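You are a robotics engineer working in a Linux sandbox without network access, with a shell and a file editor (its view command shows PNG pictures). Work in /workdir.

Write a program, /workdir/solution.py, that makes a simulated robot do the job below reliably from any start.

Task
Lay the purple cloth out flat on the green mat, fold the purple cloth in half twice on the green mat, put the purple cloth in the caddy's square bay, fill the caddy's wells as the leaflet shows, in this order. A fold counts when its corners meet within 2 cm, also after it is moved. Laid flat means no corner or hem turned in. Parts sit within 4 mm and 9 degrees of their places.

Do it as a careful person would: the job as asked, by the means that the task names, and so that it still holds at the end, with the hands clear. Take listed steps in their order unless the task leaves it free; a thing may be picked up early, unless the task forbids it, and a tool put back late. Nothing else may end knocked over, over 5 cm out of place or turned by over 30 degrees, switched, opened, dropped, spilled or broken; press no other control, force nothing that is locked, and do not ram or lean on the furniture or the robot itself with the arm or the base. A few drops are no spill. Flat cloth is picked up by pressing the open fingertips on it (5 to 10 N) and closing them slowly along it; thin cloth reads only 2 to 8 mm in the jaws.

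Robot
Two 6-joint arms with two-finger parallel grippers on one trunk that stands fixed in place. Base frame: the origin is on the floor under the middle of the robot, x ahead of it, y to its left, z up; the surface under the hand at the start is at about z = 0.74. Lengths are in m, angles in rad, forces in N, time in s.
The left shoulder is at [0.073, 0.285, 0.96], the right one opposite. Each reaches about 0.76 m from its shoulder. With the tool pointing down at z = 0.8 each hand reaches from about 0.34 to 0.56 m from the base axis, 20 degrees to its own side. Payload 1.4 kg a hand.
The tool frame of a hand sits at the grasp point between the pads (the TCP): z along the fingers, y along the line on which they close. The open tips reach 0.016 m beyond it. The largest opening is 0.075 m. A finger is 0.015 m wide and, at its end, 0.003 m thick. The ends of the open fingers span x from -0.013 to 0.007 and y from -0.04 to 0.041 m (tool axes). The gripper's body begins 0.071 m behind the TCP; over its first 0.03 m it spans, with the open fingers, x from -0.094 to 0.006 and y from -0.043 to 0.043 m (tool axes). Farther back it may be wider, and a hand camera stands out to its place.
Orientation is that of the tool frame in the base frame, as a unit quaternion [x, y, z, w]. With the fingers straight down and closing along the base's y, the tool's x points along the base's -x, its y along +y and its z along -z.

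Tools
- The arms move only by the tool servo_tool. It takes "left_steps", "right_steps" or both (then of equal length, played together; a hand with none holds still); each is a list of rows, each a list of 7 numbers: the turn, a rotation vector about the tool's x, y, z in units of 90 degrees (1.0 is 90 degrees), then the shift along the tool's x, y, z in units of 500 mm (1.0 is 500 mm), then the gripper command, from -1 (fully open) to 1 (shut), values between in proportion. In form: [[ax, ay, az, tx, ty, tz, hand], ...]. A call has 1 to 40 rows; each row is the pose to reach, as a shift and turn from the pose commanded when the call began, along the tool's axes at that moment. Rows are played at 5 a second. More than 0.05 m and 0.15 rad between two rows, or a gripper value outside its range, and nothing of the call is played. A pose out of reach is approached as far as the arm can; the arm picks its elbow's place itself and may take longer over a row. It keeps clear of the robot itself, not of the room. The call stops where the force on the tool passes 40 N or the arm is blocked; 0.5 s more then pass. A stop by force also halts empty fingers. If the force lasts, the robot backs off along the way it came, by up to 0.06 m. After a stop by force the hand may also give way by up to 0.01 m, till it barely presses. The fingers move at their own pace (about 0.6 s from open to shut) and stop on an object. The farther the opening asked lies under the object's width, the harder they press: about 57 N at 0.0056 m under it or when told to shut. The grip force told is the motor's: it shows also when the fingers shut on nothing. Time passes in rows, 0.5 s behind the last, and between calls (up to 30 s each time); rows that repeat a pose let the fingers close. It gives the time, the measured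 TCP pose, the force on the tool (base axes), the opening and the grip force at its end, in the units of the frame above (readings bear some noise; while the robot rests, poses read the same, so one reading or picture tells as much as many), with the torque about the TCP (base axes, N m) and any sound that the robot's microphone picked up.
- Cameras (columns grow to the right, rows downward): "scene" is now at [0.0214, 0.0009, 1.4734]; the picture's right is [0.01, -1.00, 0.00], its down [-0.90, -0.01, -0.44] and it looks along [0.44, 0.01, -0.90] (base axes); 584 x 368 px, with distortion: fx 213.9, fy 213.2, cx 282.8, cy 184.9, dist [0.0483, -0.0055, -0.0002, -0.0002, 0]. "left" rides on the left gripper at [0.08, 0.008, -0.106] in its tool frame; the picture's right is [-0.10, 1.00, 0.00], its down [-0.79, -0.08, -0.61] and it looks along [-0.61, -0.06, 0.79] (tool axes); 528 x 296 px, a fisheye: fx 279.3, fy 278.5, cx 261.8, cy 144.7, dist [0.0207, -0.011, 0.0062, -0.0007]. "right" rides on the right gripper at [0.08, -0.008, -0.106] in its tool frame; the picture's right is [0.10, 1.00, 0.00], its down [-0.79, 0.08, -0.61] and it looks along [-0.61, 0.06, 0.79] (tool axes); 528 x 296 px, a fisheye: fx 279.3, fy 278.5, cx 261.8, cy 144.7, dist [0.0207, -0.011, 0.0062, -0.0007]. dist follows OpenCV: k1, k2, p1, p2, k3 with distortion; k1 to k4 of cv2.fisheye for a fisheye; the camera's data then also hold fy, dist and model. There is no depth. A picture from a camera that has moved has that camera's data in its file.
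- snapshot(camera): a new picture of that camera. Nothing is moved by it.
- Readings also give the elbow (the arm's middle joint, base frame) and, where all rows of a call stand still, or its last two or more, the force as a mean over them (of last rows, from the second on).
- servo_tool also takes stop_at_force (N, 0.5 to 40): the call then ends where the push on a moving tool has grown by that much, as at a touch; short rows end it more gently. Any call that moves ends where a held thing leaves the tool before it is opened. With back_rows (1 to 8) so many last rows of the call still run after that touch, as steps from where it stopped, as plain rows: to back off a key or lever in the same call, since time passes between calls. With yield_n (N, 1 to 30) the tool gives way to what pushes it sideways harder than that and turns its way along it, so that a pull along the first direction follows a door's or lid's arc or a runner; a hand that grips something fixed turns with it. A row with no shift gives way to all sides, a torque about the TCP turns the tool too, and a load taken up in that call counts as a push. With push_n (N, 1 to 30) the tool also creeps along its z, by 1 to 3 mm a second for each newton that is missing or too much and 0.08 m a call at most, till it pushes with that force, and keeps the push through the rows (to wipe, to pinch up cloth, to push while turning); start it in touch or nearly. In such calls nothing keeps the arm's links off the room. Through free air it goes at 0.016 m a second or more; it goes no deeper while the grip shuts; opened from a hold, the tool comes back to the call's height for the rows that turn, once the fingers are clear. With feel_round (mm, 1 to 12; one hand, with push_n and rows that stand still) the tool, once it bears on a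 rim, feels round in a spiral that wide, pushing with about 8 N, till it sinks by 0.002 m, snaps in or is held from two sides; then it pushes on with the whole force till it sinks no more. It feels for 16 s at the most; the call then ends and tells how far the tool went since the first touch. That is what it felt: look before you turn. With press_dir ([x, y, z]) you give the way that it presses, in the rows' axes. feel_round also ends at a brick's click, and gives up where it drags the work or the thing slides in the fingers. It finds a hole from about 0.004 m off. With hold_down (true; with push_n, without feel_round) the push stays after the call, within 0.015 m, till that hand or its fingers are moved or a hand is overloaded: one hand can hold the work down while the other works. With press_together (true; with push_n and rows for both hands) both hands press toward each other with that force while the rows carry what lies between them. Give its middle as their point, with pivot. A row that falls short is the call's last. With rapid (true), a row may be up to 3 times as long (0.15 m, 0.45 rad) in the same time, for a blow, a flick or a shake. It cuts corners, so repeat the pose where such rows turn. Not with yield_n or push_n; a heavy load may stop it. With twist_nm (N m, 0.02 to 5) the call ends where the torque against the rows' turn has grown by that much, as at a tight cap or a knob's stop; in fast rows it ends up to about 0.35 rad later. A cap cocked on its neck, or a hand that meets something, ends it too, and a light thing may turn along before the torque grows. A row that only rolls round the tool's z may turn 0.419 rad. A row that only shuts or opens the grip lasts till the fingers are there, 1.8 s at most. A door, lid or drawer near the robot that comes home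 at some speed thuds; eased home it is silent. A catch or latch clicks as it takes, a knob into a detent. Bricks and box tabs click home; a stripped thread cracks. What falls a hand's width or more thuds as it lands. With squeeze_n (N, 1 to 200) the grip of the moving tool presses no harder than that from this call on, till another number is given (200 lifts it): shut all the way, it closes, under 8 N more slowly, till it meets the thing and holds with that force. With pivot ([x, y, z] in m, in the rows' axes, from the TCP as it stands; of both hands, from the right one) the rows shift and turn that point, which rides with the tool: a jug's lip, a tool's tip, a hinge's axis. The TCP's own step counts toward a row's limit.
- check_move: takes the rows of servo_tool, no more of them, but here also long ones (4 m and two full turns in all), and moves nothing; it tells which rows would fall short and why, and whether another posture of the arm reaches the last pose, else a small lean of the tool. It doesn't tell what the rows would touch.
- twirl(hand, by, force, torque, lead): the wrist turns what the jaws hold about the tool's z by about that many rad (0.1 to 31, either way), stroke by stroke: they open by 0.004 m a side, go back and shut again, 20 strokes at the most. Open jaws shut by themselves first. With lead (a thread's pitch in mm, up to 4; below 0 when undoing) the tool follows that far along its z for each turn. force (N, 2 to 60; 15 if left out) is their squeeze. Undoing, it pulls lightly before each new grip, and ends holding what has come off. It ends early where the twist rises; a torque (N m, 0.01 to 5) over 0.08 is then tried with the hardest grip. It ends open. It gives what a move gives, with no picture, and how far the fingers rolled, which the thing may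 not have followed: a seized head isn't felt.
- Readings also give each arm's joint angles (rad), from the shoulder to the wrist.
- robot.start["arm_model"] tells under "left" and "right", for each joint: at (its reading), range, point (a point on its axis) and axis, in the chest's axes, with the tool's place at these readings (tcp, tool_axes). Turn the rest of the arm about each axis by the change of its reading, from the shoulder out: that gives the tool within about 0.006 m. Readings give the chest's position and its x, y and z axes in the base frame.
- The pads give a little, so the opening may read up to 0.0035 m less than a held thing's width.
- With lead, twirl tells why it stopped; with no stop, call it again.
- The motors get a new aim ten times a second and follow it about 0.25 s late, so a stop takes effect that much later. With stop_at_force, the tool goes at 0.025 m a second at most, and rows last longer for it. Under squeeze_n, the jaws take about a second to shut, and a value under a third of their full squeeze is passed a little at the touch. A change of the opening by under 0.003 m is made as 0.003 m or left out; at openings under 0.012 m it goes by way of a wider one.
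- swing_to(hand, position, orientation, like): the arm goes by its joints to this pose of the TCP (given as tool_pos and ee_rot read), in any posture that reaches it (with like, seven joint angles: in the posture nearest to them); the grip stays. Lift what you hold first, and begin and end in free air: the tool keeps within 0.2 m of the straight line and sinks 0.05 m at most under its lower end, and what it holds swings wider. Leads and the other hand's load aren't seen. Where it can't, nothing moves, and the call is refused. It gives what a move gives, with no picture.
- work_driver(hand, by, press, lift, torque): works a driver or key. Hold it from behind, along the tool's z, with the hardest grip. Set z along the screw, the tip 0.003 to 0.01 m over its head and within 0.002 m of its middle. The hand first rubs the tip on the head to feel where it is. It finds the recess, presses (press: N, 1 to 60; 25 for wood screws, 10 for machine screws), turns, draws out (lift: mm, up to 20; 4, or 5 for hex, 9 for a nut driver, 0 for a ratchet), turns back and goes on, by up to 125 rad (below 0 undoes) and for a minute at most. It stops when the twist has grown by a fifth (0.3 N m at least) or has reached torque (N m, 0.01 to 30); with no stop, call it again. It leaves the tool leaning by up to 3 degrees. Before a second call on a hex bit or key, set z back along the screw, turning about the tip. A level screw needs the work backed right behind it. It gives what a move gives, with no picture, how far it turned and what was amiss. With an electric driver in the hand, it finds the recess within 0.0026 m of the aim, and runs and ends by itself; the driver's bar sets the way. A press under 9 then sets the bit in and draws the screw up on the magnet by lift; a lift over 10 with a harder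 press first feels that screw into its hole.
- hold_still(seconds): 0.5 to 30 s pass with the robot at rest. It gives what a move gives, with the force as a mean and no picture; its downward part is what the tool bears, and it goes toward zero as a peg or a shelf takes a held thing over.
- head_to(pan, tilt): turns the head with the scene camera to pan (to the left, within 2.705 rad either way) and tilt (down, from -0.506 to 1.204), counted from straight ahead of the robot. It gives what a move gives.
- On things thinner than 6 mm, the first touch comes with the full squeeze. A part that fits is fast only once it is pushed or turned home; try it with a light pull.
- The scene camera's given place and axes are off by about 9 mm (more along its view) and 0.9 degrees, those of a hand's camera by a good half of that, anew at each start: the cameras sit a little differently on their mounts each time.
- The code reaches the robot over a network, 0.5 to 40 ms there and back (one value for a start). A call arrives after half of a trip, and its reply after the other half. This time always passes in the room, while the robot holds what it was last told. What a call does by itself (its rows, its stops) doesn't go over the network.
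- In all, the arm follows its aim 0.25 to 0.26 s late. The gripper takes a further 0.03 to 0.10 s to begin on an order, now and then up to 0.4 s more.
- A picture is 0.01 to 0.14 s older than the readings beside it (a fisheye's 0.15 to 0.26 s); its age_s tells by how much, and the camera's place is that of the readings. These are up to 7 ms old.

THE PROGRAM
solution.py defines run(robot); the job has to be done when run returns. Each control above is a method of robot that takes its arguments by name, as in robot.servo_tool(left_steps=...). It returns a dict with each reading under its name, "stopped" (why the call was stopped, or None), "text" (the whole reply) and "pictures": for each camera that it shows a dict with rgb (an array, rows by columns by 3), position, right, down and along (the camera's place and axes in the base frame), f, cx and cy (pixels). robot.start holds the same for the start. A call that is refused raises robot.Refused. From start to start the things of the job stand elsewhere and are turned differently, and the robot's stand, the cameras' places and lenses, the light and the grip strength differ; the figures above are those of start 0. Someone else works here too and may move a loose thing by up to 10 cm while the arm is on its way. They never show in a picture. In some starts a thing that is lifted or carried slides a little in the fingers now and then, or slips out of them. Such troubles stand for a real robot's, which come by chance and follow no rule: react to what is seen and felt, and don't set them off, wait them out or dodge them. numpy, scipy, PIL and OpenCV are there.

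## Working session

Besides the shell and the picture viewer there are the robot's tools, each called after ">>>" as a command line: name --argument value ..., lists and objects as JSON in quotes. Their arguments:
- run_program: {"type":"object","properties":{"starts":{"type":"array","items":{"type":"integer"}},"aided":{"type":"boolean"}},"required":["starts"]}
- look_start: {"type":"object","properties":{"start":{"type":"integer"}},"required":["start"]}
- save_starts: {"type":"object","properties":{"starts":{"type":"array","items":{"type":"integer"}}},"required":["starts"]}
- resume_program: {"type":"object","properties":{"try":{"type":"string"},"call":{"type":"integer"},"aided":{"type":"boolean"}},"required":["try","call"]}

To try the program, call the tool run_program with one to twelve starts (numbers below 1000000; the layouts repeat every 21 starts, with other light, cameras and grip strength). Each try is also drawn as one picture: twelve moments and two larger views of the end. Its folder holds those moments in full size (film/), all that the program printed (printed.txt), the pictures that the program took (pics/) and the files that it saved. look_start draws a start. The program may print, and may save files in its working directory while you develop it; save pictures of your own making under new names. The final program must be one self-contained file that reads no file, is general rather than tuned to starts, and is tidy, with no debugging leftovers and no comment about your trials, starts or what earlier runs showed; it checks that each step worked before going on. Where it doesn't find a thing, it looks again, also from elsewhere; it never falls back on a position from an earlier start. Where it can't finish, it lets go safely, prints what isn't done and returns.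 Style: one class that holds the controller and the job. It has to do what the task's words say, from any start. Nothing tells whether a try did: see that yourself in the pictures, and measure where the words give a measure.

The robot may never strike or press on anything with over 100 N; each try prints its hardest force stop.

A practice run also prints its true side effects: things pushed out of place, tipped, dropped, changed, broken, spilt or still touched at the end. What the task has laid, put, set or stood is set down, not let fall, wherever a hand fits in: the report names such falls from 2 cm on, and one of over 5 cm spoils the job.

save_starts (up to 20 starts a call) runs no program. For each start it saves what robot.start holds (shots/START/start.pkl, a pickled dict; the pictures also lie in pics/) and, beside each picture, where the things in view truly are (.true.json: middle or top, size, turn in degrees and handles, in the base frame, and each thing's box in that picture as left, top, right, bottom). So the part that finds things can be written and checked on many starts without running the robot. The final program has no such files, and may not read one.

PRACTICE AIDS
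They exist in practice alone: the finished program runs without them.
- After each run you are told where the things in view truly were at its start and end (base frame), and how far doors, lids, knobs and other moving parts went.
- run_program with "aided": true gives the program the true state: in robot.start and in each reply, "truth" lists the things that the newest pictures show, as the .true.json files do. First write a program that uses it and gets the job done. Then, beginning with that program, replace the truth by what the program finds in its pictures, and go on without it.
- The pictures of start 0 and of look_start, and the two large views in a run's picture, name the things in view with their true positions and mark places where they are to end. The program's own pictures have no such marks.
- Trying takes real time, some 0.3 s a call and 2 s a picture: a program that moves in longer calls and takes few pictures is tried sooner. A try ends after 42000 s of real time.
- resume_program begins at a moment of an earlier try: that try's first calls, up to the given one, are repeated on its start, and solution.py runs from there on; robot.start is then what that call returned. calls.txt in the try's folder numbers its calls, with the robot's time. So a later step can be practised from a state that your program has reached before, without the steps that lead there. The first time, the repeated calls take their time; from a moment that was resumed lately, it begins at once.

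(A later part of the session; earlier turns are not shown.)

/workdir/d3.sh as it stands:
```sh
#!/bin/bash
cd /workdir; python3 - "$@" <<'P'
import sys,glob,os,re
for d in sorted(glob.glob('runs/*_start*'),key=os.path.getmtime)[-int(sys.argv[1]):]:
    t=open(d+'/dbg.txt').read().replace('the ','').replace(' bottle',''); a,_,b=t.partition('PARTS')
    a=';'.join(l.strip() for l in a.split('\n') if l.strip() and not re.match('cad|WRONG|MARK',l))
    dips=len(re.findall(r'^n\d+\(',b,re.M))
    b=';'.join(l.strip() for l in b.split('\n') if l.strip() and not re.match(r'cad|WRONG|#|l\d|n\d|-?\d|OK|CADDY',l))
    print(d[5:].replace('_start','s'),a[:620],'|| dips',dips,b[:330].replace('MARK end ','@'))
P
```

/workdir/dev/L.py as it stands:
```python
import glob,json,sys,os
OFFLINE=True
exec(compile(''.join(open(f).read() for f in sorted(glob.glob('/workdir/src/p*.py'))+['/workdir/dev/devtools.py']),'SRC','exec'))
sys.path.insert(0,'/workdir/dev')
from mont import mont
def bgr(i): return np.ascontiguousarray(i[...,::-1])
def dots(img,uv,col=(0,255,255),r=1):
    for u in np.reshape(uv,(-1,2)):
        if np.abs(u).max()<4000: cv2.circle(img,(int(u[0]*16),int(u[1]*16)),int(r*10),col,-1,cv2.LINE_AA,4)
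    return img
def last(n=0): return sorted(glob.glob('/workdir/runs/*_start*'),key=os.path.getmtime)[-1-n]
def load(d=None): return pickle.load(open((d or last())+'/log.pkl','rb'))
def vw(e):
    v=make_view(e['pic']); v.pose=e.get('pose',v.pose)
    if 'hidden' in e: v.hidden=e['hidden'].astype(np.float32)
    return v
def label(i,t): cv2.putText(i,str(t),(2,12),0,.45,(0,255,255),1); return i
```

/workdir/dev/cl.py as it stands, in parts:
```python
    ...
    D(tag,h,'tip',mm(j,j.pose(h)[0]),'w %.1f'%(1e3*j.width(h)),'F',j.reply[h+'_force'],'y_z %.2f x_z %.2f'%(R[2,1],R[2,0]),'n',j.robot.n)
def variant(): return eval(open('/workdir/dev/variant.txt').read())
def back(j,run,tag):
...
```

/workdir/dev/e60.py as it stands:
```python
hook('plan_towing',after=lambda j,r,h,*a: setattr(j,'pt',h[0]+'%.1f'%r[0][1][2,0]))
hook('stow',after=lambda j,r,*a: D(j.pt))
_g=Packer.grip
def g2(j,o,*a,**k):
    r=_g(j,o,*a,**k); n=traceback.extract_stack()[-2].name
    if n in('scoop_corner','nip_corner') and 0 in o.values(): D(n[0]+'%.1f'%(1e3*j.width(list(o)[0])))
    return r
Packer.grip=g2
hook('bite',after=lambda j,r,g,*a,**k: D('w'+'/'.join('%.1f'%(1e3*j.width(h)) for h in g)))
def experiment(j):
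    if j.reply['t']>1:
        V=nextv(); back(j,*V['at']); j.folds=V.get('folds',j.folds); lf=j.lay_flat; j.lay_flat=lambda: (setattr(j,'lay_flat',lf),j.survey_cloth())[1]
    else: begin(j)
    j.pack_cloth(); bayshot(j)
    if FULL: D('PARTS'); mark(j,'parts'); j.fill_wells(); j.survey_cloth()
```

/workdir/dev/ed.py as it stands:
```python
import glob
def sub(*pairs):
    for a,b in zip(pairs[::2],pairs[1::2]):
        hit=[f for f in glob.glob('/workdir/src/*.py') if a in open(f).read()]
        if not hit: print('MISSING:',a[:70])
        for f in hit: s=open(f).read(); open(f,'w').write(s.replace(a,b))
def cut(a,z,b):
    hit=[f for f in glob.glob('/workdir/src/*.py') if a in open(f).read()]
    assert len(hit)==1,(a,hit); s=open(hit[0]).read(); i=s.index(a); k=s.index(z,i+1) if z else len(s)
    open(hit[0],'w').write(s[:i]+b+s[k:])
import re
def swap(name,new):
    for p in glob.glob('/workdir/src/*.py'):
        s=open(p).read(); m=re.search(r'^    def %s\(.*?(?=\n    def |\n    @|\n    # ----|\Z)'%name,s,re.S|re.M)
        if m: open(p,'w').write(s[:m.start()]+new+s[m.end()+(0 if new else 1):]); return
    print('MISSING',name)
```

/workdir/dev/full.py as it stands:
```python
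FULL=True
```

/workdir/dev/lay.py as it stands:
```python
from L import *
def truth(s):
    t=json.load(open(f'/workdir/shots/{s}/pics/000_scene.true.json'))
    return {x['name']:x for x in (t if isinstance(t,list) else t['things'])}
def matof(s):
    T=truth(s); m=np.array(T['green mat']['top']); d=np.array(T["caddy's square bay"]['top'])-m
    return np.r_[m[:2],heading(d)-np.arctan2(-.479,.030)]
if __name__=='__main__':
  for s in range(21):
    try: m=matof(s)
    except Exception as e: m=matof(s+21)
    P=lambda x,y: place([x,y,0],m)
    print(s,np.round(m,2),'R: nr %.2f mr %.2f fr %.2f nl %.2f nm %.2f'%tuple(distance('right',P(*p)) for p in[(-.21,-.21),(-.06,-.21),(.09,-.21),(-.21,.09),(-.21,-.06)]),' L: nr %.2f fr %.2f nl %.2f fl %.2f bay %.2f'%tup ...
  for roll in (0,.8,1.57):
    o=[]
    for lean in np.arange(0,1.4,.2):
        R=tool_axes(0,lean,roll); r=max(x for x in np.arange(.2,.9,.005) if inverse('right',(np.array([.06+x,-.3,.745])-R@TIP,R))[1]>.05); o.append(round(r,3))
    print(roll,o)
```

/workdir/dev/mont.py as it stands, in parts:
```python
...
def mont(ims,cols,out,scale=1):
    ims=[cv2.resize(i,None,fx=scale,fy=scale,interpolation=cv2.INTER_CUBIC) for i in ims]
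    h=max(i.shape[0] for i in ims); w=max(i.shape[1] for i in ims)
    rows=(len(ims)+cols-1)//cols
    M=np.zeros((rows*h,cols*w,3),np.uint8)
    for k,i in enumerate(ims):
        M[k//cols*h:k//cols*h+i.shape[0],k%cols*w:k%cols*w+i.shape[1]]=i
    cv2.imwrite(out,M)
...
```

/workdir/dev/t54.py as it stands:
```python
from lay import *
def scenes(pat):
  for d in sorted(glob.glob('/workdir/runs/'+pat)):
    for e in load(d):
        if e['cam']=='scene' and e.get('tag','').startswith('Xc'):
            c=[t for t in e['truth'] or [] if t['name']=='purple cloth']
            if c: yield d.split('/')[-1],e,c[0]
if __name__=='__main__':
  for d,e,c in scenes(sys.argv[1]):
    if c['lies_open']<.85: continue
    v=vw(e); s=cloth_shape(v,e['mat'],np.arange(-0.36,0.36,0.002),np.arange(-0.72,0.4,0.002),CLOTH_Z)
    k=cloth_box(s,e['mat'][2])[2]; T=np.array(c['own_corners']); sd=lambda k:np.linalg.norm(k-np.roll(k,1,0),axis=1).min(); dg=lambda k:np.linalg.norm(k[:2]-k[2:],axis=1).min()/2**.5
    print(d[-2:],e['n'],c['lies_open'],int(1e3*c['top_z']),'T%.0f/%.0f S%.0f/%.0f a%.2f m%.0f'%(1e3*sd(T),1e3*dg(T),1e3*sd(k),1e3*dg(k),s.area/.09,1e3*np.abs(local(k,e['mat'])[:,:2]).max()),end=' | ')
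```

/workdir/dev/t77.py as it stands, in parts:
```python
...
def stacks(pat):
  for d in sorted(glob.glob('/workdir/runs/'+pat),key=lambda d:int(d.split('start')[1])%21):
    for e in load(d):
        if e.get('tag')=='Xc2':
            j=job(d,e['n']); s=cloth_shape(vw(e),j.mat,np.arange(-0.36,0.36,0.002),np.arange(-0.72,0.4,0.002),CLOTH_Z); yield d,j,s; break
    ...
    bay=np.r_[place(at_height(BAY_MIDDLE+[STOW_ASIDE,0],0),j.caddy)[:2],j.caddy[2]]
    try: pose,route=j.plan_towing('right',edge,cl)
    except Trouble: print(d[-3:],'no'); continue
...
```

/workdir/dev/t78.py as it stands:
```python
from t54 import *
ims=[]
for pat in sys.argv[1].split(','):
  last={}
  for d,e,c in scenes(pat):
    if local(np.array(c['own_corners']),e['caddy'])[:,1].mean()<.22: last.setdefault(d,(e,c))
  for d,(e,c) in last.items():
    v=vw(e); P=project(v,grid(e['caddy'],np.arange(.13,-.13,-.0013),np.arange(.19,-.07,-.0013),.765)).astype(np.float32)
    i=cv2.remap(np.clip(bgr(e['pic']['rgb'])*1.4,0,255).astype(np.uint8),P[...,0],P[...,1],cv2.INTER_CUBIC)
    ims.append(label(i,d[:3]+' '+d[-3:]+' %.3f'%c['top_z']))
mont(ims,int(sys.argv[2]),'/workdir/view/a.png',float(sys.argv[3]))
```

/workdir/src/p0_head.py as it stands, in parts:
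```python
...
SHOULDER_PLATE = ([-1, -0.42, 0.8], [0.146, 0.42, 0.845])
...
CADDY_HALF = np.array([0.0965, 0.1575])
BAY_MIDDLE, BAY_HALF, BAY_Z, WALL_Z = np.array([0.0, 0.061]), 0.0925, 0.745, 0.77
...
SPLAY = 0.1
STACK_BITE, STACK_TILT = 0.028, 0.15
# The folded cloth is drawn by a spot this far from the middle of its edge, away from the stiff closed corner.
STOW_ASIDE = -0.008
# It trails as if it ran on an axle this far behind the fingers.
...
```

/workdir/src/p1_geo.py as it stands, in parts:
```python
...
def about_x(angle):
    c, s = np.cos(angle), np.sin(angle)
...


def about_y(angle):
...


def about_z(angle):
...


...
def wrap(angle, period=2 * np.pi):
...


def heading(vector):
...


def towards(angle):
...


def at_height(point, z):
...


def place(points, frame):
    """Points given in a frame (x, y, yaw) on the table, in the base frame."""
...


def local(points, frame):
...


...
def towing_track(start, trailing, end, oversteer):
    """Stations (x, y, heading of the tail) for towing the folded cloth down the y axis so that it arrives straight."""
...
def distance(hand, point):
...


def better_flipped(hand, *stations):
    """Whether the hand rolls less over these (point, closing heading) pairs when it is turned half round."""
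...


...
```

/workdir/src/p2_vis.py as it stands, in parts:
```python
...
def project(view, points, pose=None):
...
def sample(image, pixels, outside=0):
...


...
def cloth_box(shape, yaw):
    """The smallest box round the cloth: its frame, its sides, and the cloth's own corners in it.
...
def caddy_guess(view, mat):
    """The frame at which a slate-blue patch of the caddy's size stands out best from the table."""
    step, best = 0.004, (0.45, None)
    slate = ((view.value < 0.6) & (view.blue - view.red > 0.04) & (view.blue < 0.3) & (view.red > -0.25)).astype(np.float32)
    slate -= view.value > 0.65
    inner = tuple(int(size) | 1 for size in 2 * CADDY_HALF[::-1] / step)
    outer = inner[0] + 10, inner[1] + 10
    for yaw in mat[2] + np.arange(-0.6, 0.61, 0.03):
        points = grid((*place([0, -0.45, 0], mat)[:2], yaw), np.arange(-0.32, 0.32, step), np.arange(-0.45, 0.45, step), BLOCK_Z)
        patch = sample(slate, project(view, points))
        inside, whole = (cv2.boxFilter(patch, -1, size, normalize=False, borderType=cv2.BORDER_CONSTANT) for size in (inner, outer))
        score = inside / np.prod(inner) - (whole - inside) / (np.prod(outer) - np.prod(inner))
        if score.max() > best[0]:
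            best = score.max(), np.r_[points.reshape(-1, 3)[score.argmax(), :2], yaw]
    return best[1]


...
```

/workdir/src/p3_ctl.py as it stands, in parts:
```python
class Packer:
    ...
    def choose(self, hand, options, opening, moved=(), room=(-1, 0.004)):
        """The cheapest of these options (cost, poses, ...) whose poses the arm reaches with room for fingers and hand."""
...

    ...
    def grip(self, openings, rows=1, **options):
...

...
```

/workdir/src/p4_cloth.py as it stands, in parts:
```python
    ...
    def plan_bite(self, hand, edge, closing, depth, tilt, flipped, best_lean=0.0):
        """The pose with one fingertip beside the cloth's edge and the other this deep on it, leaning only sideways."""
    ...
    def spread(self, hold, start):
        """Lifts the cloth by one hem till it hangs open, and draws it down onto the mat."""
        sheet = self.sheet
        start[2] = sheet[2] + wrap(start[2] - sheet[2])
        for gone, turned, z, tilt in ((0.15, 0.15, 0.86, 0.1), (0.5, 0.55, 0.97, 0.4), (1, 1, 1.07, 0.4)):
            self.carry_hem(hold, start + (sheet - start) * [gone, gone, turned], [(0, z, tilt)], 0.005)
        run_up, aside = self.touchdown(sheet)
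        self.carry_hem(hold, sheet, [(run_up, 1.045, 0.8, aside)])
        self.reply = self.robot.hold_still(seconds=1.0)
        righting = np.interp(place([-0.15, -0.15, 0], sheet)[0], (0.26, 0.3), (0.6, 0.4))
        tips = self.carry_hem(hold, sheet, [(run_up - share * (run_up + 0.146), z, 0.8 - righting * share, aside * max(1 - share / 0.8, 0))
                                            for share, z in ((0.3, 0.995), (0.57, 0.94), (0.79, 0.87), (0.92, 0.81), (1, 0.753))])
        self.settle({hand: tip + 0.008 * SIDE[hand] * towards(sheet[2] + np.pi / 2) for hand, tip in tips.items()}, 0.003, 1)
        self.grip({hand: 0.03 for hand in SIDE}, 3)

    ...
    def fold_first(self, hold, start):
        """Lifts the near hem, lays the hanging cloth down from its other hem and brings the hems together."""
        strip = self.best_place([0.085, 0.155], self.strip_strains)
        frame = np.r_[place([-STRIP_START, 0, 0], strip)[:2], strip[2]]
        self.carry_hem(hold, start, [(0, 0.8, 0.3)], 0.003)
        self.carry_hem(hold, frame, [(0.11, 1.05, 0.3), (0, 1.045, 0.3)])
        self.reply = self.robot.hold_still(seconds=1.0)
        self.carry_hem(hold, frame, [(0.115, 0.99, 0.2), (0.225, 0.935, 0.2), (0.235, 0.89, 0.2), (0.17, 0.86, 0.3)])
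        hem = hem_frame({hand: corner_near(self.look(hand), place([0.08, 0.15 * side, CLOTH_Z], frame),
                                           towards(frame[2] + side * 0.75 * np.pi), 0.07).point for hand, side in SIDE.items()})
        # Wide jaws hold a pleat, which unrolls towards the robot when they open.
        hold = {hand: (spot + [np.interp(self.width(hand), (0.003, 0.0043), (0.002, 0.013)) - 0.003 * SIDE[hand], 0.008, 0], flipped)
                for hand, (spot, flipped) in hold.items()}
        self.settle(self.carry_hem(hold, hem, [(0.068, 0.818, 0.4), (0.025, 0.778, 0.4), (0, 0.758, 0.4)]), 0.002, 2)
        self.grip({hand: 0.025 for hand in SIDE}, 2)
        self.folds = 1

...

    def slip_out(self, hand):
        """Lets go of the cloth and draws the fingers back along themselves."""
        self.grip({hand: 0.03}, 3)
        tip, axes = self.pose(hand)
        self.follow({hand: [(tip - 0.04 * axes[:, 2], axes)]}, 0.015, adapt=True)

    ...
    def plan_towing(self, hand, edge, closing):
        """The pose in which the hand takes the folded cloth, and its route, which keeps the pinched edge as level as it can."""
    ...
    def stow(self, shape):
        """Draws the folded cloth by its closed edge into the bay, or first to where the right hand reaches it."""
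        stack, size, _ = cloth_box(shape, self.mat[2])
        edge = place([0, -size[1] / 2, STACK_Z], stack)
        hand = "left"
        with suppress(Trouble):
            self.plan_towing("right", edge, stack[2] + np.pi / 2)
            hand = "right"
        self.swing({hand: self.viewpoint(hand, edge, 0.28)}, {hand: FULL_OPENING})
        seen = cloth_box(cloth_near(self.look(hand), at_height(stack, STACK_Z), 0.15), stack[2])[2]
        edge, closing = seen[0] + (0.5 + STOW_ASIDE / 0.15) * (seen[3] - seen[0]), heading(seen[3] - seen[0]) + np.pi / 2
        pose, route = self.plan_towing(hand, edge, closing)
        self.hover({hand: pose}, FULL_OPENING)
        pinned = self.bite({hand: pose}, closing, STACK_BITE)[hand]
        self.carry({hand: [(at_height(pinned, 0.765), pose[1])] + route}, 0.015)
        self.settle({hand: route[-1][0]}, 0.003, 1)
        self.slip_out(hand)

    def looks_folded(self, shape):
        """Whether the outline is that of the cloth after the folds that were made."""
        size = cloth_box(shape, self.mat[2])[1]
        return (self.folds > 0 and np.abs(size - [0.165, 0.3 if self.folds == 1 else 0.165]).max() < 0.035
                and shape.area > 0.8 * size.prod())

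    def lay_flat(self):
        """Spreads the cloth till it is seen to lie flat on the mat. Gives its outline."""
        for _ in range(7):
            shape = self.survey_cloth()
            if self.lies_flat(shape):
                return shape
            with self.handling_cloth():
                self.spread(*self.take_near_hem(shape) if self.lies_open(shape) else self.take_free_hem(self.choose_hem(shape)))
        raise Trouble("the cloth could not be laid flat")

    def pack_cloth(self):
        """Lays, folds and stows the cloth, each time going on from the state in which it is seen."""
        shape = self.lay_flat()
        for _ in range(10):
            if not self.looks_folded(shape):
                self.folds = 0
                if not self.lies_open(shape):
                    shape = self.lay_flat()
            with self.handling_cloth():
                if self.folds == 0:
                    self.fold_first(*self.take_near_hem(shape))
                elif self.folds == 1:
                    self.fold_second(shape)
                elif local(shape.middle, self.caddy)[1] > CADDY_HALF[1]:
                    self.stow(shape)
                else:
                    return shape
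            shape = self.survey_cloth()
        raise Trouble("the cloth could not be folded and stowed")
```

View /workdir/view/a.png

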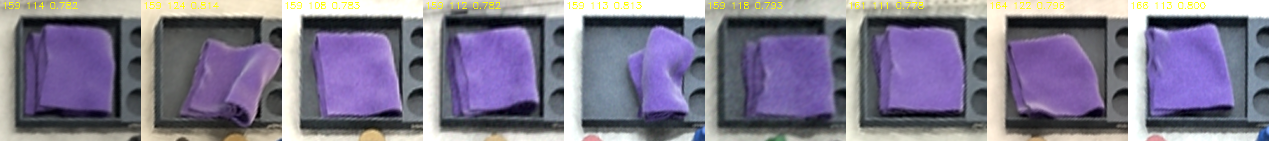

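```bash
cd /workdir && cat > /tmp/e.py <<'E'
import sys; sys.path.insert(0,'/workdir/dev')
from ed import *
swap('plan_towing','''    def plan_towing(self, hand, middle, closing):
        """The pose in which the hand takes the folded cloth's edge near its middle, and a route that keeps that edge level."""
        bay, aside = np.r_[place(at_height(BAY_MIDDLE, 0), self.caddy)[:2], self.caddy[2]], 0
        if hand == "left":
            end, oversteer, heights = [-0.07, 0.225, 0], 0, ((0.225, 0.26), (0.76, 0.768))
        else:
            end, oversteer = [0, -0.054, 0], 0.5 * (distance(hand, bay) < 0.6)
            heights = (-0.055, -0.025, 0.04, 0.14, 0.26), (0.77, 0.786, 0.8, 0.8, 0.772)
        lean = np.interp(max(distance(hand, middle), distance(hand, place(end, bay))), (0.45, 0.61), (0, 0.55))
        flipped = better_flipped(hand, (middle, closing), (place(end, bay), bay[2] + np.pi / 2))
        for _ in range(2):
            edge, goal = middle + aside * towards(closing - np.pi / 2), np.add(end, [aside, 0, 0])
            pose = self.plan_bite(hand, edge, closing, STACK_BITE, STACK_TILT, flipped, lean)
            # Leaning fingers bear on the raised fold short of their tips, and it is to trail from its balance point.
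            aside = STOW_ASIDE - 0.018 * pose[1][:, 2] @ towards(closing - np.pi / 2) / pose[1][2, 2]
        square = about_z(-closing - wrap(heading(pose[1][:, 1]) - closing, np.pi)) @ pose[1]
        grips = [(abs(roll) + tilt + 25 * lift, lift, about_x(roll) @ about_y(tilt) @ square)
                 for roll, tilt, lift in product(np.arange(-0.8, 0.81, 0.04), (-0.1, 0.05, 0.2, 0.35), (0, 0.006, 0.012, 0.018))]
        return pose, [self.choose(hand, [(cost, [(place([x, y, np.interp(y, *heights) + lift], bay), about_z(bay[2] + trailing) @ axes)])
                                         for cost, lift, axes in grips], STOW_OPENING, room=(-1, 0.008))[0][0]
                      for x, y, trailing in towing_track(local(edge + STACK_BITE * towards(closing), bay), closing - bay[2], goal, oversteer)]
''')
sub("""        edge, closing = seen[0] + (0.5 + STOW_ASIDE / 0.15) * (seen[3] - seen[0]), heading(seen[3] - seen[0]) + np.pi / 2
        pose, route = self.plan_towing(hand, edge, closing)
""","""        closing = heading(seen[3] - seen[0]) + np.pi / 2
        pose, route = self.plan_towing(hand, (seen[0] + seen[3]) / 2, closing)
""",
"STOW_ASIDE = -0.008","STOW_ASIDE = -0.01",
"STACK_BITE, STACK_TILT = 0.028, 0.15","STACK_BITE, STACK_TILT, STOW_OPENING = 0.028, 0.15, 0.046",
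"""    def slip_out(self, hand):
        \"\"\"Lets go of the cloth and draws the fingers back along themselves.\"\"\"
        self.grip({hand: 0.03}, 3)""","""    def slip_out(self, hand, opening):
        \"\"\"Lets go of the cloth and draws the fingers back along themselves.\"\"\"
        self.grip({hand: opening}, 3)""",
"""0.002, 2)
        self.slip_out(hand)""","""0.002, 2)
        self.slip_out(hand, 0.03)""",
"""0.003, 1)
        self.slip_out(hand)""","""0.003, 1)
        self.slip_out(hand, STOW_OPENING)""")
E
python3 /tmp/e.py; cd dev;  python3 t77.py '15[89]_*' | cut -d' ' -f1-2,11- | tr '\n' '|'; cd ..; cat src/p3z_world.py | head -86; sed -n '/PARTS/,$p' runs/159_start111/dbg.txt | tr '\n' ';' | cut -c1-900
```

```text
105 0 end 7 -54 endyaw 0 lean 0.38 0.43 sw0 0 tilt 0.25|106 1 end 6 -54 endyaw 0 lean 0.33 0.39 sw0 0 tilt 0.25|108 3 end 19 -54 endyaw 2 lean 0.76 0.74 sw0 0 tilt 0.25|109 4 end 18 -54 endyaw 2 lean 0.76 0.74 sw0 9 tilt 0.25|111 6 end 6 -54 endyaw 0 lean 0.33 0.39 sw0 0 tilt 0.25|112 7 end 11 -54 endyaw 1 lean 0.52 0.55 sw0 0 tilt 0.25|113 8 end 20 -54 endyaw -1 lean 0.66 0.47 sw0 9 tilt 0.24|114 9 end 11 -54 endyaw 1 lean 0.57 0.60 sw0 0 tilt 0.10|117 12 end 6 -54 endyaw 0 lean 0.33 0.39 sw0 0 tilt 0.25|118 13 end 8 -54 endyaw 1 lean 0.43 0.54 sw0 0 tilt 0.25|120 15 end 17 -54 endyaw 3 lean 0.76 0.78 sw0 9 tilt 0.25|122 17 end 17 -54 endyaw -1 lean 0.76 0.55 sw0 17 tilt 0.24|123 18 end 6 -54 endyaw 0 lean 0.33 0.39 sw0 0 tilt 0.25|124 19 end 11 -54 endyaw -1 lean 0.57 0.74 sw0 0 tilt 0.20|
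    # ---- The things on the table -------------------------------------------------------
    def fit_caddy(self, view, reaches, rings=0):
        """Moves the caddy's frame onto its edges in a picture."""
        frame, given = self.caddy, view.pose

        def pose_for(change):
            return place(local(given[0], frame + change), frame), about_z(-change[2]) @ given[1]

        change, _, count = search_edges(view, pose_for, lambda eye: caddy_edges(frame, eye, self.seated),
                                        np.array([0.008, 0.008, 0.05]), reaches, rings)
        if count >= 20:
            self.caddy = frame + change
        self.poses.update({part: (self.well(part), np.eye(3)) for part in self.seated})

    def measure_caddy(self):
        """Refines the caddy's frame in a hand picture that also shows the mat."""
        self.rise("right")
        self.swing({"right": self.viewpoint("right", place([0, CADDY_HALF[1], WALL_Z], self.caddy), 0.38, 0, 0.885, 0.4)})
        view = self.look("right", ("mat",))
        self.fit_caddy(view, (9, 5, 2.5), 4)
        self.register("right", view, ("mat", "caddy"))
        self.fit_caddy(view, (2.5,))

    def well(self, part):
        return place(at_height(WELLS[part.well], WELL_Z), self.caddy)

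    def survey_table(self):
        """Finds the caddy and the loose parts from the head."""
        self.park()
        for aside in (0.0, -0.5, 0.4):
            view = self.scene(aside)
            guess = caddy_guess(view, self.mat)
            if guess is not None:
                if self.caddy is None or (np.abs(guess - self.caddy) > [0.018, 0.018, 0.1]).any():
                    self.caddy = guess
                    self.fit_caddy(view, (3, 2.5, 2.5), 4)
                    self.measure_caddy()
                self.find_parts(view)
                return view
        raise Trouble("the caddy is not to be seen")

    def table_spots(self, step):
        """The spots on the table, short of the leaflet, at which a part may be."""
        spots = grid(self.mat, np.arange(-0.274, 0.2, step), np.arange(-0.76, 0.22, step), TABLE_Z).reshape(-1, 3)
        return spots[gap_to_box(local(spots, self.caddy), *LEAFLET_ROOM) > 0.01]

    def resting(self, part, spots):
        """The spots at the height at which the part rests there: on the table, on the caddy or in a well."""
        inside = local(spots, self.caddy)[:, :2]
        wells = np.delete(WELLS, [other.well for other in self.seated], 0)
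        wells = wells[wells[:, 2] > part.radius]
        heights = np.select([(cdist(inside, wells[:, :2]) < wells[:, 2] - part.radius + 0.002).any(1),
                             gap_to_box(inside, -CADDY_HALF, CADDY_HALF) > 0, inside[:, 1] > BAY_MIDDLE[1] - BAY_HALF],
                            [WELL_Z, TABLE_Z, STACK_Z], BLOCK_Z)
        return np.c_[spots[:, :2], heights]

    def find_parts(self, view):
        """Gives each loose part the pose in which it fits the picture best, the clearest part first."""
        table, guesses = self.table_spots(0.004), {}
        for part in self.loose():
            spots, lost = self.resting(part, table), part in self.lost
            spots = spots if lost else spots[spots[:, 2] == TABLE_Z]
            guesses[part] = misfits, _, _ = part_guesses([view], part, spots, np.arange(0, 6.2, 0.35) if lost else ())
            if part in self.poses:
                misfits += np.interp(np.linalg.norm((spots - spot_under(part, self.poses[part]))[:, :2], axis=1),
                                     [0.005, 0.02, 0.12, 0.3], [0, 0.02, 0.04, 0.08])
            for spot in self.lost.get(part, ()):
                misfits += 0.06 * (np.linalg.norm(spots - spot, axis=1) < 0.025)
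        for part in self.seated + [None] * len(guesses):
            if part is None:
                part = min(guesses, key=lambda part: guesses[part][0].min())
                misfits, feet, postures = guesses.pop(part)
                posture, spot = np.unravel_index(misfits.argmin(), misfits.shape)
                self.poses[part] = feet[posture][spot], postures[posture]
            for other, (misfits, feet, postures) in guesses.items():
                for row, foot, axes in zip(misfits, feet, postures):
                    core = foot + np.array([0.15, 0.5, 0.85])[:, None, None] * other.height * axes[:, 2]
                    row[gap_to_part(core, part, self.poses[part]).min(0) < other.radius - 0.006] = 1

    def lose(self, part, *spots):
        """Notes that a part may now lie anywhere; if it was sought so before, also the spots where it is not."""
        self.lost[part] = self.lost[part] + spots if part in self.lost else ()

    def loose(self):
        return [part for part in PARTS if part not in self.seated]
PARTS;MARK parts 170 t 272;;#wax t ;l0.2 h23;n1();;#wax t ;OK;;#chrom ;l0.2 h24;n1();;#chrom ;OK;;#alloy ;l0.4 h26;n1();;#alloy ;OK;cad(-338 281 420);;#touch ;the hand has no way to move the touch-up paint bottle;;#touch ;the hand has no way to move the touch-up paint bottle;;#touch ;the hand has no way to move the touch-up paint bottle;;#spoke ;the hand has no way to move the spoke brush;;#spoke ;the hand has no way to move the spoke brush;cad(-2 1 9);;#spoke NOTFOUND;;#spoke ;l0.2 h59;n1();;#spoke ;OK;cad(-344 271 450);WRONG touch (-61 -351) U;;#touch NOTFOUND;the touch-up paint bottle is not where it was seen;WRONG touch (-10 11) U;;#touch ;the hand has no way to move the touch-up paint bottle;WRONG touch (-10 11) U;;#touch ;the hand has no way to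 move the touch-up paint bottle;WRONG touch (-10 11) U;;#touch ;the hand has no way to move the touch-up paint bottle;WRONG touch (-10 11) U
```

```bash
cd /workdir && cat > /tmp/e.py <<'E'
import sys; sys.path.insert(0,'/workdir/dev')
from ed import *
sub("        patch = sample(slate, project(view, points))\n","        patch = sample(slate, project(view, points)) * (points[..., 0] > SHOULDER_PLATE[1][0] + 0.04)\n")
cut("    def looks_folded(","    def lay_flat(",'''    def looks_folded(self, shape):
        """Whether the outline is that of the cloth after the folds that were made."""
        size = cloth_box(shape, self.mat[2])[1]
        return (self.folds > 0 and np.abs(size - [0.165, 0.3 if self.folds == 1 else 0.165]).max() < 0.035
                and shape.area > (0.9 - 0.1 * self.folds) * size.prod())

    def lies_in_bay(self, shape):
        return np.abs(local(shape.middle, self.caddy)[:2] - BAY_MIDDLE).max() < 0.03

''')
sub("""        for _ in range(10):
            if not self.looks_folded(shape):""","""        for _ in range(10):
            if self.folds == 2 and self.lies_in_bay(shape):
                return
            if not self.looks_folded(shape):""",
"""                elif local(shape.middle, self.caddy)[1] > CADDY_HALF[1]:
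                    self.stow(shape)
                else:
                    return shape
""","""                else:
                    self.stow(shape)
""")
E
python3 /tmp/e.py; sed -i 's/j.pack_cloth(); bayshot(j)/j.pack_cloth(); D("C"+ii(local(TT(j)[2],j.caddy)[:2]-BAY_MIDDLE),j.robot.truth["purple cloth"]["top_z"])/' dev/e60.py; ./mk.sh dev/cl.py dev/pa.py dev/ca.py dev/full.py dev/e60.py
```

```text
NO ATTR pt 2166
```

>>> run_program --starts '[128,131,136,137,140,142,146,143,145,134,130,135]' --aided true

```text
start 128: the program ran to its end; ended at 616 s after 385 calls; force stops 1, the hardest at 47 N; side effects: none; picture: runs/167_start128/film.png
truly, at the start (base frame, m): purple cloth middle [0.501, 0.01, 0.749], its own corners [[0.594, -0.045, 0.762], [0.322, 0.05, 0.766], [0.378, 0.042, 0.748], [0.668, 0.048, 0.743]], 43% lying open; green mat top [0.548, 0.301, 0.741], turned -89.0 degrees; caddy's square bay top [0.585, -0.177, 0.745], turned -89.0 degrees; wax tin middle [0.412, -0.128, 0.76], turned -57.0 degrees; chrome paste tin middle [0.372, -0.392, 0.76], turned -126.0 degrees; alloy polish bottle middle [0.427, -0.319, 0.782], turned -61.0 degrees; touch-up paint bottle middle [0.361, -0.295, 0.77], turned 110.0 degrees; visor spray bottle middle [0.364, -0.221, 0.785], turned -42.0 degrees; saddle soap bottle middle [0.31, -0.083, 0.78], turned 64.0 degrees; spoke brush middle [0.422, -0.212, 0.777], turned 42.0 degrees
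truly, at the end (base frame, m):

start 131: the program ran to its end; ended at 630 s after 380 calls; force stops 0; side effects: none; picture: runs/167_start131/film.png
truly, at the start (base frame, m): purple cloth middle [0.496, 0.03, 0.749], its own corners [[0.598, -0.005, 0.762], [0.313, 0.033, 0.766], [0.369, 0.037, 0.748], [0.652, 0.101, 0.743]], 43% lying open; green mat top [0.483, 0.324, 0.741], turned -77.0 degrees; caddy's square bay top [0.617, -0.136, 0.745], turned -77.0 degrees; wax tin middle [0.435, -0.325, 0.76], turned 78.0 degrees; chrome paste tin middle [0.519, -0.397, 0.76], turned 119.0 degrees; alloy polish bottle middle [0.332, -0.085, 0.782], turned -128.0 degrees; touch-up paint bottle middle [0.457, -0.171, 0.77], turned 120.0 degrees; visor spray bottle middle [0.402, -0.161, 0.785], turned -155.0 degrees; saddle soap bottle middle [0.453, -0.089, 0.78], turned -150.0 degrees; spoke brush middle [0.43, -0.229, 0.777], turned -91.0 degrees
truly, at the end (base frame, m):

start 136: the program ran to its end; ended at 640 s after 385 calls; force stops 0; side effects: none; picture: runs/167_start136/film.png
truly, at the start (base frame, m): purple cloth middle [0.482, 0.069, 0.749], its own corners [[0.571, 0.008, 0.762], [0.306, 0.12, 0.766], [0.362, 0.109, 0.748], [0.652, 0.096, 0.743]], 43% lying open; green mat top [0.548, 0.356, 0.741], turned -93.0 degrees; caddy's square bay top [0.554, -0.123, 0.745], turned -93.0 degrees; wax tin middle [0.314, -0.125, 0.76], turned -27.0 degrees; chrome paste tin middle [0.35, -0.248, 0.76], turned -39.0 degrees; alloy polish bottle middle [0.312, -0.05, 0.782], turned 32.0 degrees; touch-up paint bottle middle [0.354, -0.328, 0.77], turned 153.0 degrees; visor spray bottle middle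 [0.404, -0.327, 0.785], turned -62.0 degrees; saddle soap bottle middle [0.417, -0.05, 0.78], turned 150.0 degrees; spoke brush middle [0.394, -0.154, 0.777], turned 117.0 degrees; caddy middle [0.551, -0.184, 0.755], turned -93.0 degrees
truly, at the end (base frame, m):

start 137: the program ran to its end; ended at 803 s after 513 calls; force stops 0; side effects: none; picture: runs/167_start137/film.png
truly, at the start (base frame, m): purple cloth middle [0.531, -0.209, 0.749], its own corners [[0.628, -0.255, 0.762], [0.349, -0.187, 0.766], [0.405, -0.189, 0.748], [0.693, -0.155, 0.743]], 43% lying open; green mat top [0.549, 0.085, 0.741], turned -83.0 degrees; caddy's square bay top [0.633, -0.387, 0.745], turned -83.0 degrees; wax tin middle [0.412, -0.489, 0.76], turned 68.0 degrees; chrome paste tin middle [0.462, -0.358, 0.76], turned -9.0 degrees; alloy polish bottle middle [0.499, -0.573, 0.782], turned 27.0 degrees; touch-up paint bottle middle [0.444, -0.639, 0.77], turned 32.0 degrees; visor spray bottle middle [0.435, -0.583, 0.785], turned -165.0 degrees; saddle soap bottle middle [0.396, -0.343, 0.78], turned -105.0 degrees; spoke brush middle [0.495, -0.501, 0.777], turned 171.0 degrees
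truly, at the end (base frame, m):

start 140: the program ran to its end; ended at 626 s after 384 calls; force stops 0; side effects: none; picture: runs/167_start140/film.png
truly, at the start (base frame, m): purple cloth middle [0.511, 0.047, 0.749], its own corners [[0.604, -0.008, 0.762], [0.332, 0.086, 0.766], [0.388, 0.079, 0.748], [0.678, 0.085, 0.743]], 43% lying open; green mat top [0.557, 0.338, 0.741], turned -89.0 degrees; caddy's square bay top [0.596, -0.14, 0.745], turned -89.0 degrees; wax tin middle [0.418, -0.08, 0.76], turned -17.0 degrees; chrome paste tin middle [0.442, -0.241, 0.76], turned 85.0 degrees; alloy polish bottle middle [0.447, -0.323, 0.782], turned -72.0 degrees; touch-up paint bottle middle [0.341, -0.212, 0.77], turned 87.0 degrees; visor spray bottle middle [0.353, -0.359, 0.785], turned 80.0 degrees; saddle soap bottle middle [0.401, -0.165, 0.78], turned -20.0 degrees; spoke brush middle [0.331, -0.023, 0.777], turned 53.0 degrees; caddy middle [0.597, -0.201, 0.755], turned -89.0 degrees
truly, at the end (base frame, m):

start 142: the program ran to its end; ended at 592 s after 376 calls; force stops 0; side effects: none; picture: runs/167_start142/film.png
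truly, at the start (base frame, m): purple cloth middle [0.491, -0.181, 0.749], its own corners [[0.589, -0.226, 0.762], [0.309, -0.16, 0.766], [0.366, -0.162, 0.748], [0.654, -0.126, 0.743]], 43% lying open; green mat top [0.507, 0.113, 0.741], turned -83.0 degrees; caddy's square bay top [0.595, -0.359, 0.745], turned -83.0 degrees; wax tin middle [0.443, -0.525, 0.76], turned 32.0 degrees; chrome paste tin middle [0.366, -0.461, 0.76], turned -83.0 degrees; alloy polish bottle middle [0.317, -0.226, 0.782], turned -176.0 degrees; touch-up paint bottle middle [0.447, -0.423, 0.77], turned -144.0 degrees; visor spray bottle middle [0.449, -0.604, 0.785], turned -143.0 degrees; saddle soap bottle middle [0.365, -0.397, 0.78], turned 143.0 degrees; spoke brush middle [0.441, -0.335, 0.777], turned 30.0 degrees
truly, at the end (base frame, m):

start 146: the program ran to its end; ended at 750 s after 482 calls; force stops 0; side effects: none; picture: runs/167_start146/film.png
truly, at the start (base frame, m): purple cloth middle [0.516, -0.191, 0.749], its own corners [[0.617, -0.229, 0.762], [0.333, -0.183, 0.766], [0.389, -0.181, 0.748], [0.674, -0.124, 0.743]], 43% lying open; green mat top [0.511, 0.104, 0.741], turned -79.0 degrees; caddy's square bay top [0.631, -0.36, 0.745], turned -79.0 degrees; wax tin middle [0.493, -0.434, 0.76], turned -71.0 degrees; chrome paste tin middle [0.487, -0.528, 0.76], turned -114.0 degrees; alloy polish bottle middle [0.471, -0.35, 0.782], turned 72.0 degrees; touch-up paint bottle middle [0.429, -0.458, 0.77], turned 133.0 degrees; visor spray bottle middle [0.402, -0.535, 0.785], turned 51.0 degrees; saddle soap bottle middle [0.359, -0.311, 0.78], turned 93.0 degrees; spoke brush middle [0.479, -0.603, 0.777], turned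 114.0 degrees
truly, at the end (base frame, m):

start 143: the program ran to its end; ended at 735 s after 438 calls; force stops 0; side effects: none; picture: runs/167_start143/film.png
truly, at the start (base frame, m): purple cloth middle [0.489, 0.094, 0.749], its own corners [[0.573, 0.027, 0.762], [0.317, 0.157, 0.766], [0.371, 0.142, 0.748], [0.659, 0.109, 0.743]], 43% lying open; green mat top [0.574, 0.376, 0.741], turned -97.0 degrees; caddy's square bay top [0.547, -0.103, 0.745], turned -97.0 degrees; wax tin middle [0.394, -0.046, 0.76], turned 115.0 degrees; chrome paste tin middle [0.305, -0.215, 0.76], turned 105.0 degrees; alloy polish bottle middle [0.362, -0.145, 0.782], turned 16.0 degrees; touch-up paint bottle middle [0.297, -0.124, 0.77], turned 53.0 degrees; visor spray bottle middle [0.376, -0.301, 0.785], turned -156.0 degrees; saddle soap bottle middle [0.306, -0.041, 0.78], turned -69.0 degrees; spoke brush middle [0.387, -0.24, 0.777], turned -69.0 degrees; caddy middle [0.54, -0.163, 0.755], turned -97.0 degrees
truly, at the end (base frame, m):

start 145: the program ran to its end; ended at 938 s after 577 calls; force stops 0; side effects: none; picture: runs/167_start145/film.png
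truly, at the start (base frame, m): purple cloth middle [0.477, 0.059, 0.749], its own corners [[0.584, 0.065, 0.762], [0.306, -0.009, 0.766], [0.357, 0.016, 0.748], [0.594, 0.184, 0.743]], 43% lying open; green mat top [0.352, 0.326, 0.741], turned -55.0 degrees; caddy's square bay top [0.651, -0.049, 0.745], turned -55.0 degrees; wax tin middle [0.549, -0.165, 0.76], turned -64.0 degrees; chrome paste tin middle [0.569, -0.356, 0.76], turned 127.0 degrees; alloy polish bottle middle [0.506, -0.255, 0.782], turned -2.0 degrees; touch-up paint bottle middle [0.423, -0.13, 0.77], turned 67.0 degrees; visor spray bottle middle [0.578, -0.227, 0.785], turned 84.0 degrees; saddle soap bottle middle [0.474, -0.201, 0.78], turned 53.0 degrees; spoke brush middle [0.474, -0.079, 0.777], turned 132.0 degrees
truly, at the end (base frame, m):

start 134: the program ran to its end; ended at 708 s after 432 calls; force stops 1, the hardest at 82 N; side effects: none; picture: runs/167_start134/film.png
truly, at the start (base frame, m): purple cloth middle [0.429, 0.107, 0.749], its own corners [[0.517, 0.046, 0.762], [0.253, 0.159, 0.766], [0.308, 0.148, 0.748], [0.598, 0.133, 0.743]], 43% lying open; green mat top [0.495, 0.394, 0.741], turned -93.0 degrees; caddy's square bay top [0.5, -0.085, 0.745], turned -93.0 degrees; wax tin middle [0.306, -0.125, 0.76], turned 164.0 degrees; chrome paste tin middle [0.352, -0.001, 0.76], turned 111.0 degrees; alloy polish bottle middle [0.244, -0.031, 0.782], turned 36.0 degrees; touch-up paint bottle middle [0.243, -0.194, 0.77], turned -21.0 degrees; visor spray bottle middle [0.348, -0.193, 0.785], turned 21.0 degrees; saddle soap bottle middle [0.261, -0.256, 0.78], turned -136.0 degrees; spoke brush middle [0.338, -0.313, 0.777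], turned -81.0 degrees; caddy middle [0.496, -0.146, 0.755], turned -93.0 degrees
truly, at the end (base frame, m):

start 130: the program ran to its end; ended at 640 s after 383 calls; force stops 0; side effects: none; picture: runs/167_start130/film.png
truly, at the start (base frame, m): purple cloth middle [0.485, 0.067, 0.749], its own corners [[0.561, -0.01, 0.762], [0.322, 0.151, 0.766], [0.375, 0.129, 0.748], [0.656, 0.061, 0.743]], 43% lying open; green mat top [0.604, 0.336, 0.741], turned -104.0 degrees; caddy's square bay top [0.519, -0.136, 0.745], turned -104.0 degrees; wax tin middle [0.35, -0.135, 0.76], turned 37.0 degrees; chrome paste tin middle [0.296, -0.302, 0.76], turned -45.0 degrees; alloy polish bottle middle [0.336, -0.237, 0.782], turned -118.0 degrees; touch-up paint bottle middle [0.283, -0.121, 0.77], turned 80.0 degrees; visor spray bottle middle [0.225, -0.309, 0.785], turned 80.0 degrees; saddle soap bottle middle [0.289, -0.025, 0.78], turned -131.0 degrees; spoke brush middle [0.202, -0.25, 0.777], turned 137.0 degrees; caddy middle [0.504, -0.195, 0.755], turned -104.0 degrees; polishing kit leaflet middle [0.752, -0.222, 0.873], turned -105.0 degrees
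truly, at the end (base frame, m):

start 135: the program ran to its end; ended at 814 s after 516 calls; force stops 0; side effects: none; picture: runs/167_start135/film.png
truly, at the start (base frame, m): purple cloth middle [0.444, 0.077, 0.749], its own corners [[0.552, 0.077, 0.762], [0.27, 0.02, 0.766], [0.322, 0.042, 0.748], [0.568, 0.195, 0.743]], 43% lying open; green mat top [0.335, 0.351, 0.741], turned -58.0 degrees; caddy's square bay top [0.612, -0.041, 0.745], turned -58.0 degrees; wax tin middle [0.456, -0.142, 0.76], turned 160.0 degrees; chrome paste tin middle [0.543, -0.28, 0.76], turned -63.0 degrees; alloy polish bottle middle [0.486, -0.214, 0.782], turned 154.0 degrees; touch-up paint bottle middle [0.546, -0.206, 0.77], turned -146.0 degrees; visor spray bottle middle [0.487, -0.337, 0.785], turned -43.0 degrees; saddle soap bottle middle [0.374, -0.101, 0.78], turned -163.0 degrees; spoke brush middle [0.415, -0.217, 0.777], turned 168.0 degrees
truly, at the end (base frame, m):
```

```bash
cd /workdir && ./d3.sh 12; python3 dev/t78.py '167_*' 6 0.8
```

```text
167s142 n6.7;s3.0;@79 open 1.0 s298;w4.1/4.4;@112 A-7/14 B3/4;w7.8;tow66(-6 -53)-1deg;@153 A-6/3 B2/4 D9/6 M15;w9.2;r-0.4;@176 A6/5 B6/5 D16/3 M16;C(-62 52) 0.785 || dips 7 MARK parts 176 t 283;@371 A6/5 B6/5 D16/3 M16;@371 t 586
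167s128 n6.5;s2.8;@79 open 0.99 s294;!97 1r force on tool passe;w4.0/4.0;@115 A-3/10 B-2/3;w4.7;tow163(-30 -150)1deg;@156 A-15/0 B-4/3 D8/4 M23;w11.5;r-0.4;@176 A-16/-23 B-7/-6 D-6/-22 M28;C(-79 66) 0.781 || dips 7 MARK parts 176 t 297;fingers missed chrome paste tin;MOVED chrom (78 -0) 0;@380 A-16/-23 B-7/-6 D-6/-21 M28;@380 t 610
167s140 !54 3l held thing left too;n3.1;s2.8;@78 open 1.0 s293;w3.6/4.2;@111 A-14/14 B-6/8;w4.8;tow153(-25 -139)-0deg;@150 A-9/7 B-4/7 D8/1 M18;w10.1;r-0.5;@172 A-11/1 B-3/3 D4/-4 M16;C(-67 69) 0.779 || dips 9 MARK parts 172 t 295;@379 A-11/1 B-3/3 D4/-4 M16;@379 t 621
167s136 n3.6;!58  r:meet other ar;!59  r:meet other ar;!62  r:meet other ar;s2.5;@79 open 0.98 s287;w4.0/4.0;@116 A3/8 B-2/5;w6.5;tow153(-13 -137)-2deg;@157 A6/8 B-1/4 D4/0 M10;w7.9;r-0.6;@178 A7/8 B-1/-2 D2/-8 M17;C(-70 74) 0.78 || dips 7 MARK parts 178 t 311;MOVED alloy (-1 4) 0;@380 A7/8 B-1/-2 D1/-8 M17;@380 t 635
167s131 n3.3;s2.5;@78 open 1.0 s295;w3.7/4.3;@110 A3/14 B-1/7;w6.7;tow163(-20 -153)-0deg;@150 A-6/3 B-1/10 D8/14 M18;w8.9;r-0.4;@174 A-11/-8 B0/8 D3/1 M19;C(-73 73) 0.78 || dips 7 MARK parts 174 t 289;@375 A-11/-8 B-1/9 D3/1 M20;@375 t 625
167s130 n6.9;s2.8;!75  r:arm can't tak;@81 open 1.0 s292;w4.1/3.9;@118 A8/12 B1/8;w5.9;tow158(-29 -153)-0deg;@156 A-3/8 B0/10 D0/10 M10;w7.8;r-0.6;@181 A-6/7 B-1/7 D1/7 M9;C(-71 66) 0.778 || dips 7 MARK parts 181 t 318;@378 A-6/7 B-1/7 D1/8 M9;@378 t 634
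167s134 n3.5;s2.5;@79 open 0.99 s288;w3.9/3.9;@112 A-8/8 B-4/3;w5.3;tow148(-16 -135)-2deg;@151 A-3/5 B-4/3 D2/-6 M12;w4.8;r-0.5;@172 A-6/6 B-6/1 D2/-9 M17;C(-75 80) 0.781 || dips 11 MARK parts 172 t 297;!300 1r force on tool passe;spoke brush did not go into its well;MOVED spoke (-20 3) 0;@427 A-6/6 B-6/1 D2/-9 M17;@427 t 703
167s143 n7.3;s2.8;@79 open 0.99 s291;w3.8/4.2;@108 A-6/10 B-1/9;w5.6;tow153(-29 -145)1deg;@145 A-7/13 B-2/13 D4/15 M16;w6.6;r-0.7;@168 A-9/11 B-1/11 D2/9 M14;C(-56 77) 0.777 || dips 11 MARK parts 168 t 295;visor spray did not go into its well;MOVED visor (-10 -0) 0;@433 A-9/11 B-1/12 D2/10 M14;@433 t 730
167s135 n8.1;s3.1;@75 open 0.98 s287;w4.1;@91 open 0.97 s283 NOTFLAT;w3.9/4.0;@124 A-8/17 B5/7;w4.1;tow168(-14 -152)-4deg;@161 A-12/3 B3/3 D2/-1 M15;w12.3;r-0.6;@187 A-10/-14 B5/-12 D2/-21 M21;C(-75 88) 0.782 || dips 7 MARK parts 187 t 318;aside;MOVED touch (-211 219) 0;@511 A-11/-11 B3/-11 D0/-20 M20;@511 t 809
167s146 n3.4;s2.7;@78 open 1.0 s297;w3.8/4.2;@109 A6/10 B0/6;w6.8;tow41(-6 -35)0deg;@144 A-5/9 B0/7 D1/10 M10;w8.4;r-0.5;@166 A-14/-11 B-2/-1 D-6/-6 M18;C(-72 71) 0.781 || dips 7 MARK parts 166 t 288;@477 A-14/-10 B-2/0 D-7/-7 M17;@477 t 744
167s137 n3.1;s2.6;@80 open 1.0 s298;w4.0/3.7;@110 A7/9 B3/6;w6.4;tow61(-12 -57)0deg;@147 A-7/10 B1/7 D3/10 M12;w8.6;r-0.5;@168 A-7/2 B4/12 D6/5 M15;C(-78 68) 0.776 || dips 11 MARK parts 168 t 276;visor spray did not go into its well;MOVED visor (11 -9) 0;@508 A-7/2 B3/11 D6/4 M13;@508 t 797
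167s145 n9.0;s2.4;@78 open 1.0 s293;w3.7;@97 open 0.96 s285 NOTFLAT;w4.2/4.0;@127 A1/9 B0/7;w5.5;tow173(-24 -158)-1deg;@166 A-21/6 B0/9 D0/4 M22;w8.6;r-0.6;@186 A-16/5 B3/7 D1/-4 M19;C(-72 76) 0.782 || dips 7 MARK parts 186 t 330;aside;MOVED visor (-210 212) 0;aside;MOVED spoke (-165 146) 0;MOVED saddl (-8 -8) 0;@572 A-14/7 B4/6 D1/-4 M19;@572 t 933
```

View /workdir/view/a.png

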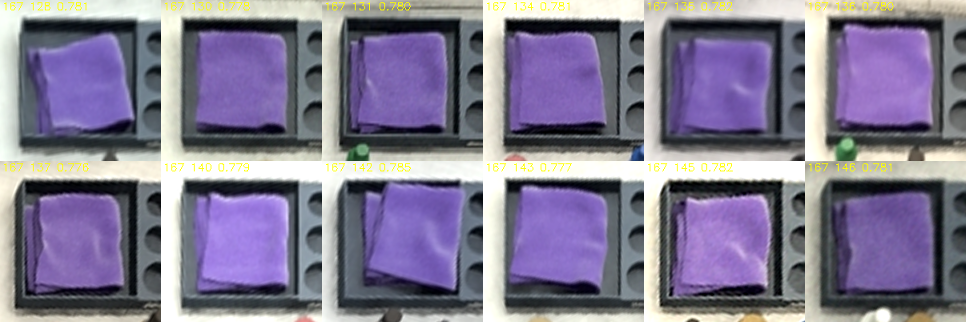

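```bash
cd /workdir && cat > dev/t79.py <<'E'
from lay import *
ims=[]; idx=[int(k) for k in sys.argv[3].split(',')]
for k in idx:
  for s in sys.argv[1].split(','):
    d=sorted(glob.glob('/workdir/runs/'+s.replace('s','_start')))[0]; E=[e for e in load(d) if e.get('tag','').split(' ')[0] in sys.argv[2].split(',')]
    e=E[k]; i=np.clip(bgr(e['pic']['rgb'])*1.5,0,255).astype(np.uint8); x0,y0,x1,y1=map(int,sys.argv[5].split(',')) if len(sys.argv)>5 else (0,0,999,999)
    ims.append(label(i[y0:y1,x0:x1].copy(),s))
mont(ims,len(sys.argv[1].split(',')),'/workdir/view/a.png',float(sys.argv[4]))
E
python3 dev/t79.py 167s128,167s145,167s131,167s136,167s134 bite_strip,tow_strip 1,2,3 0.8 110,0,430,230
```

```text
(no output)
```

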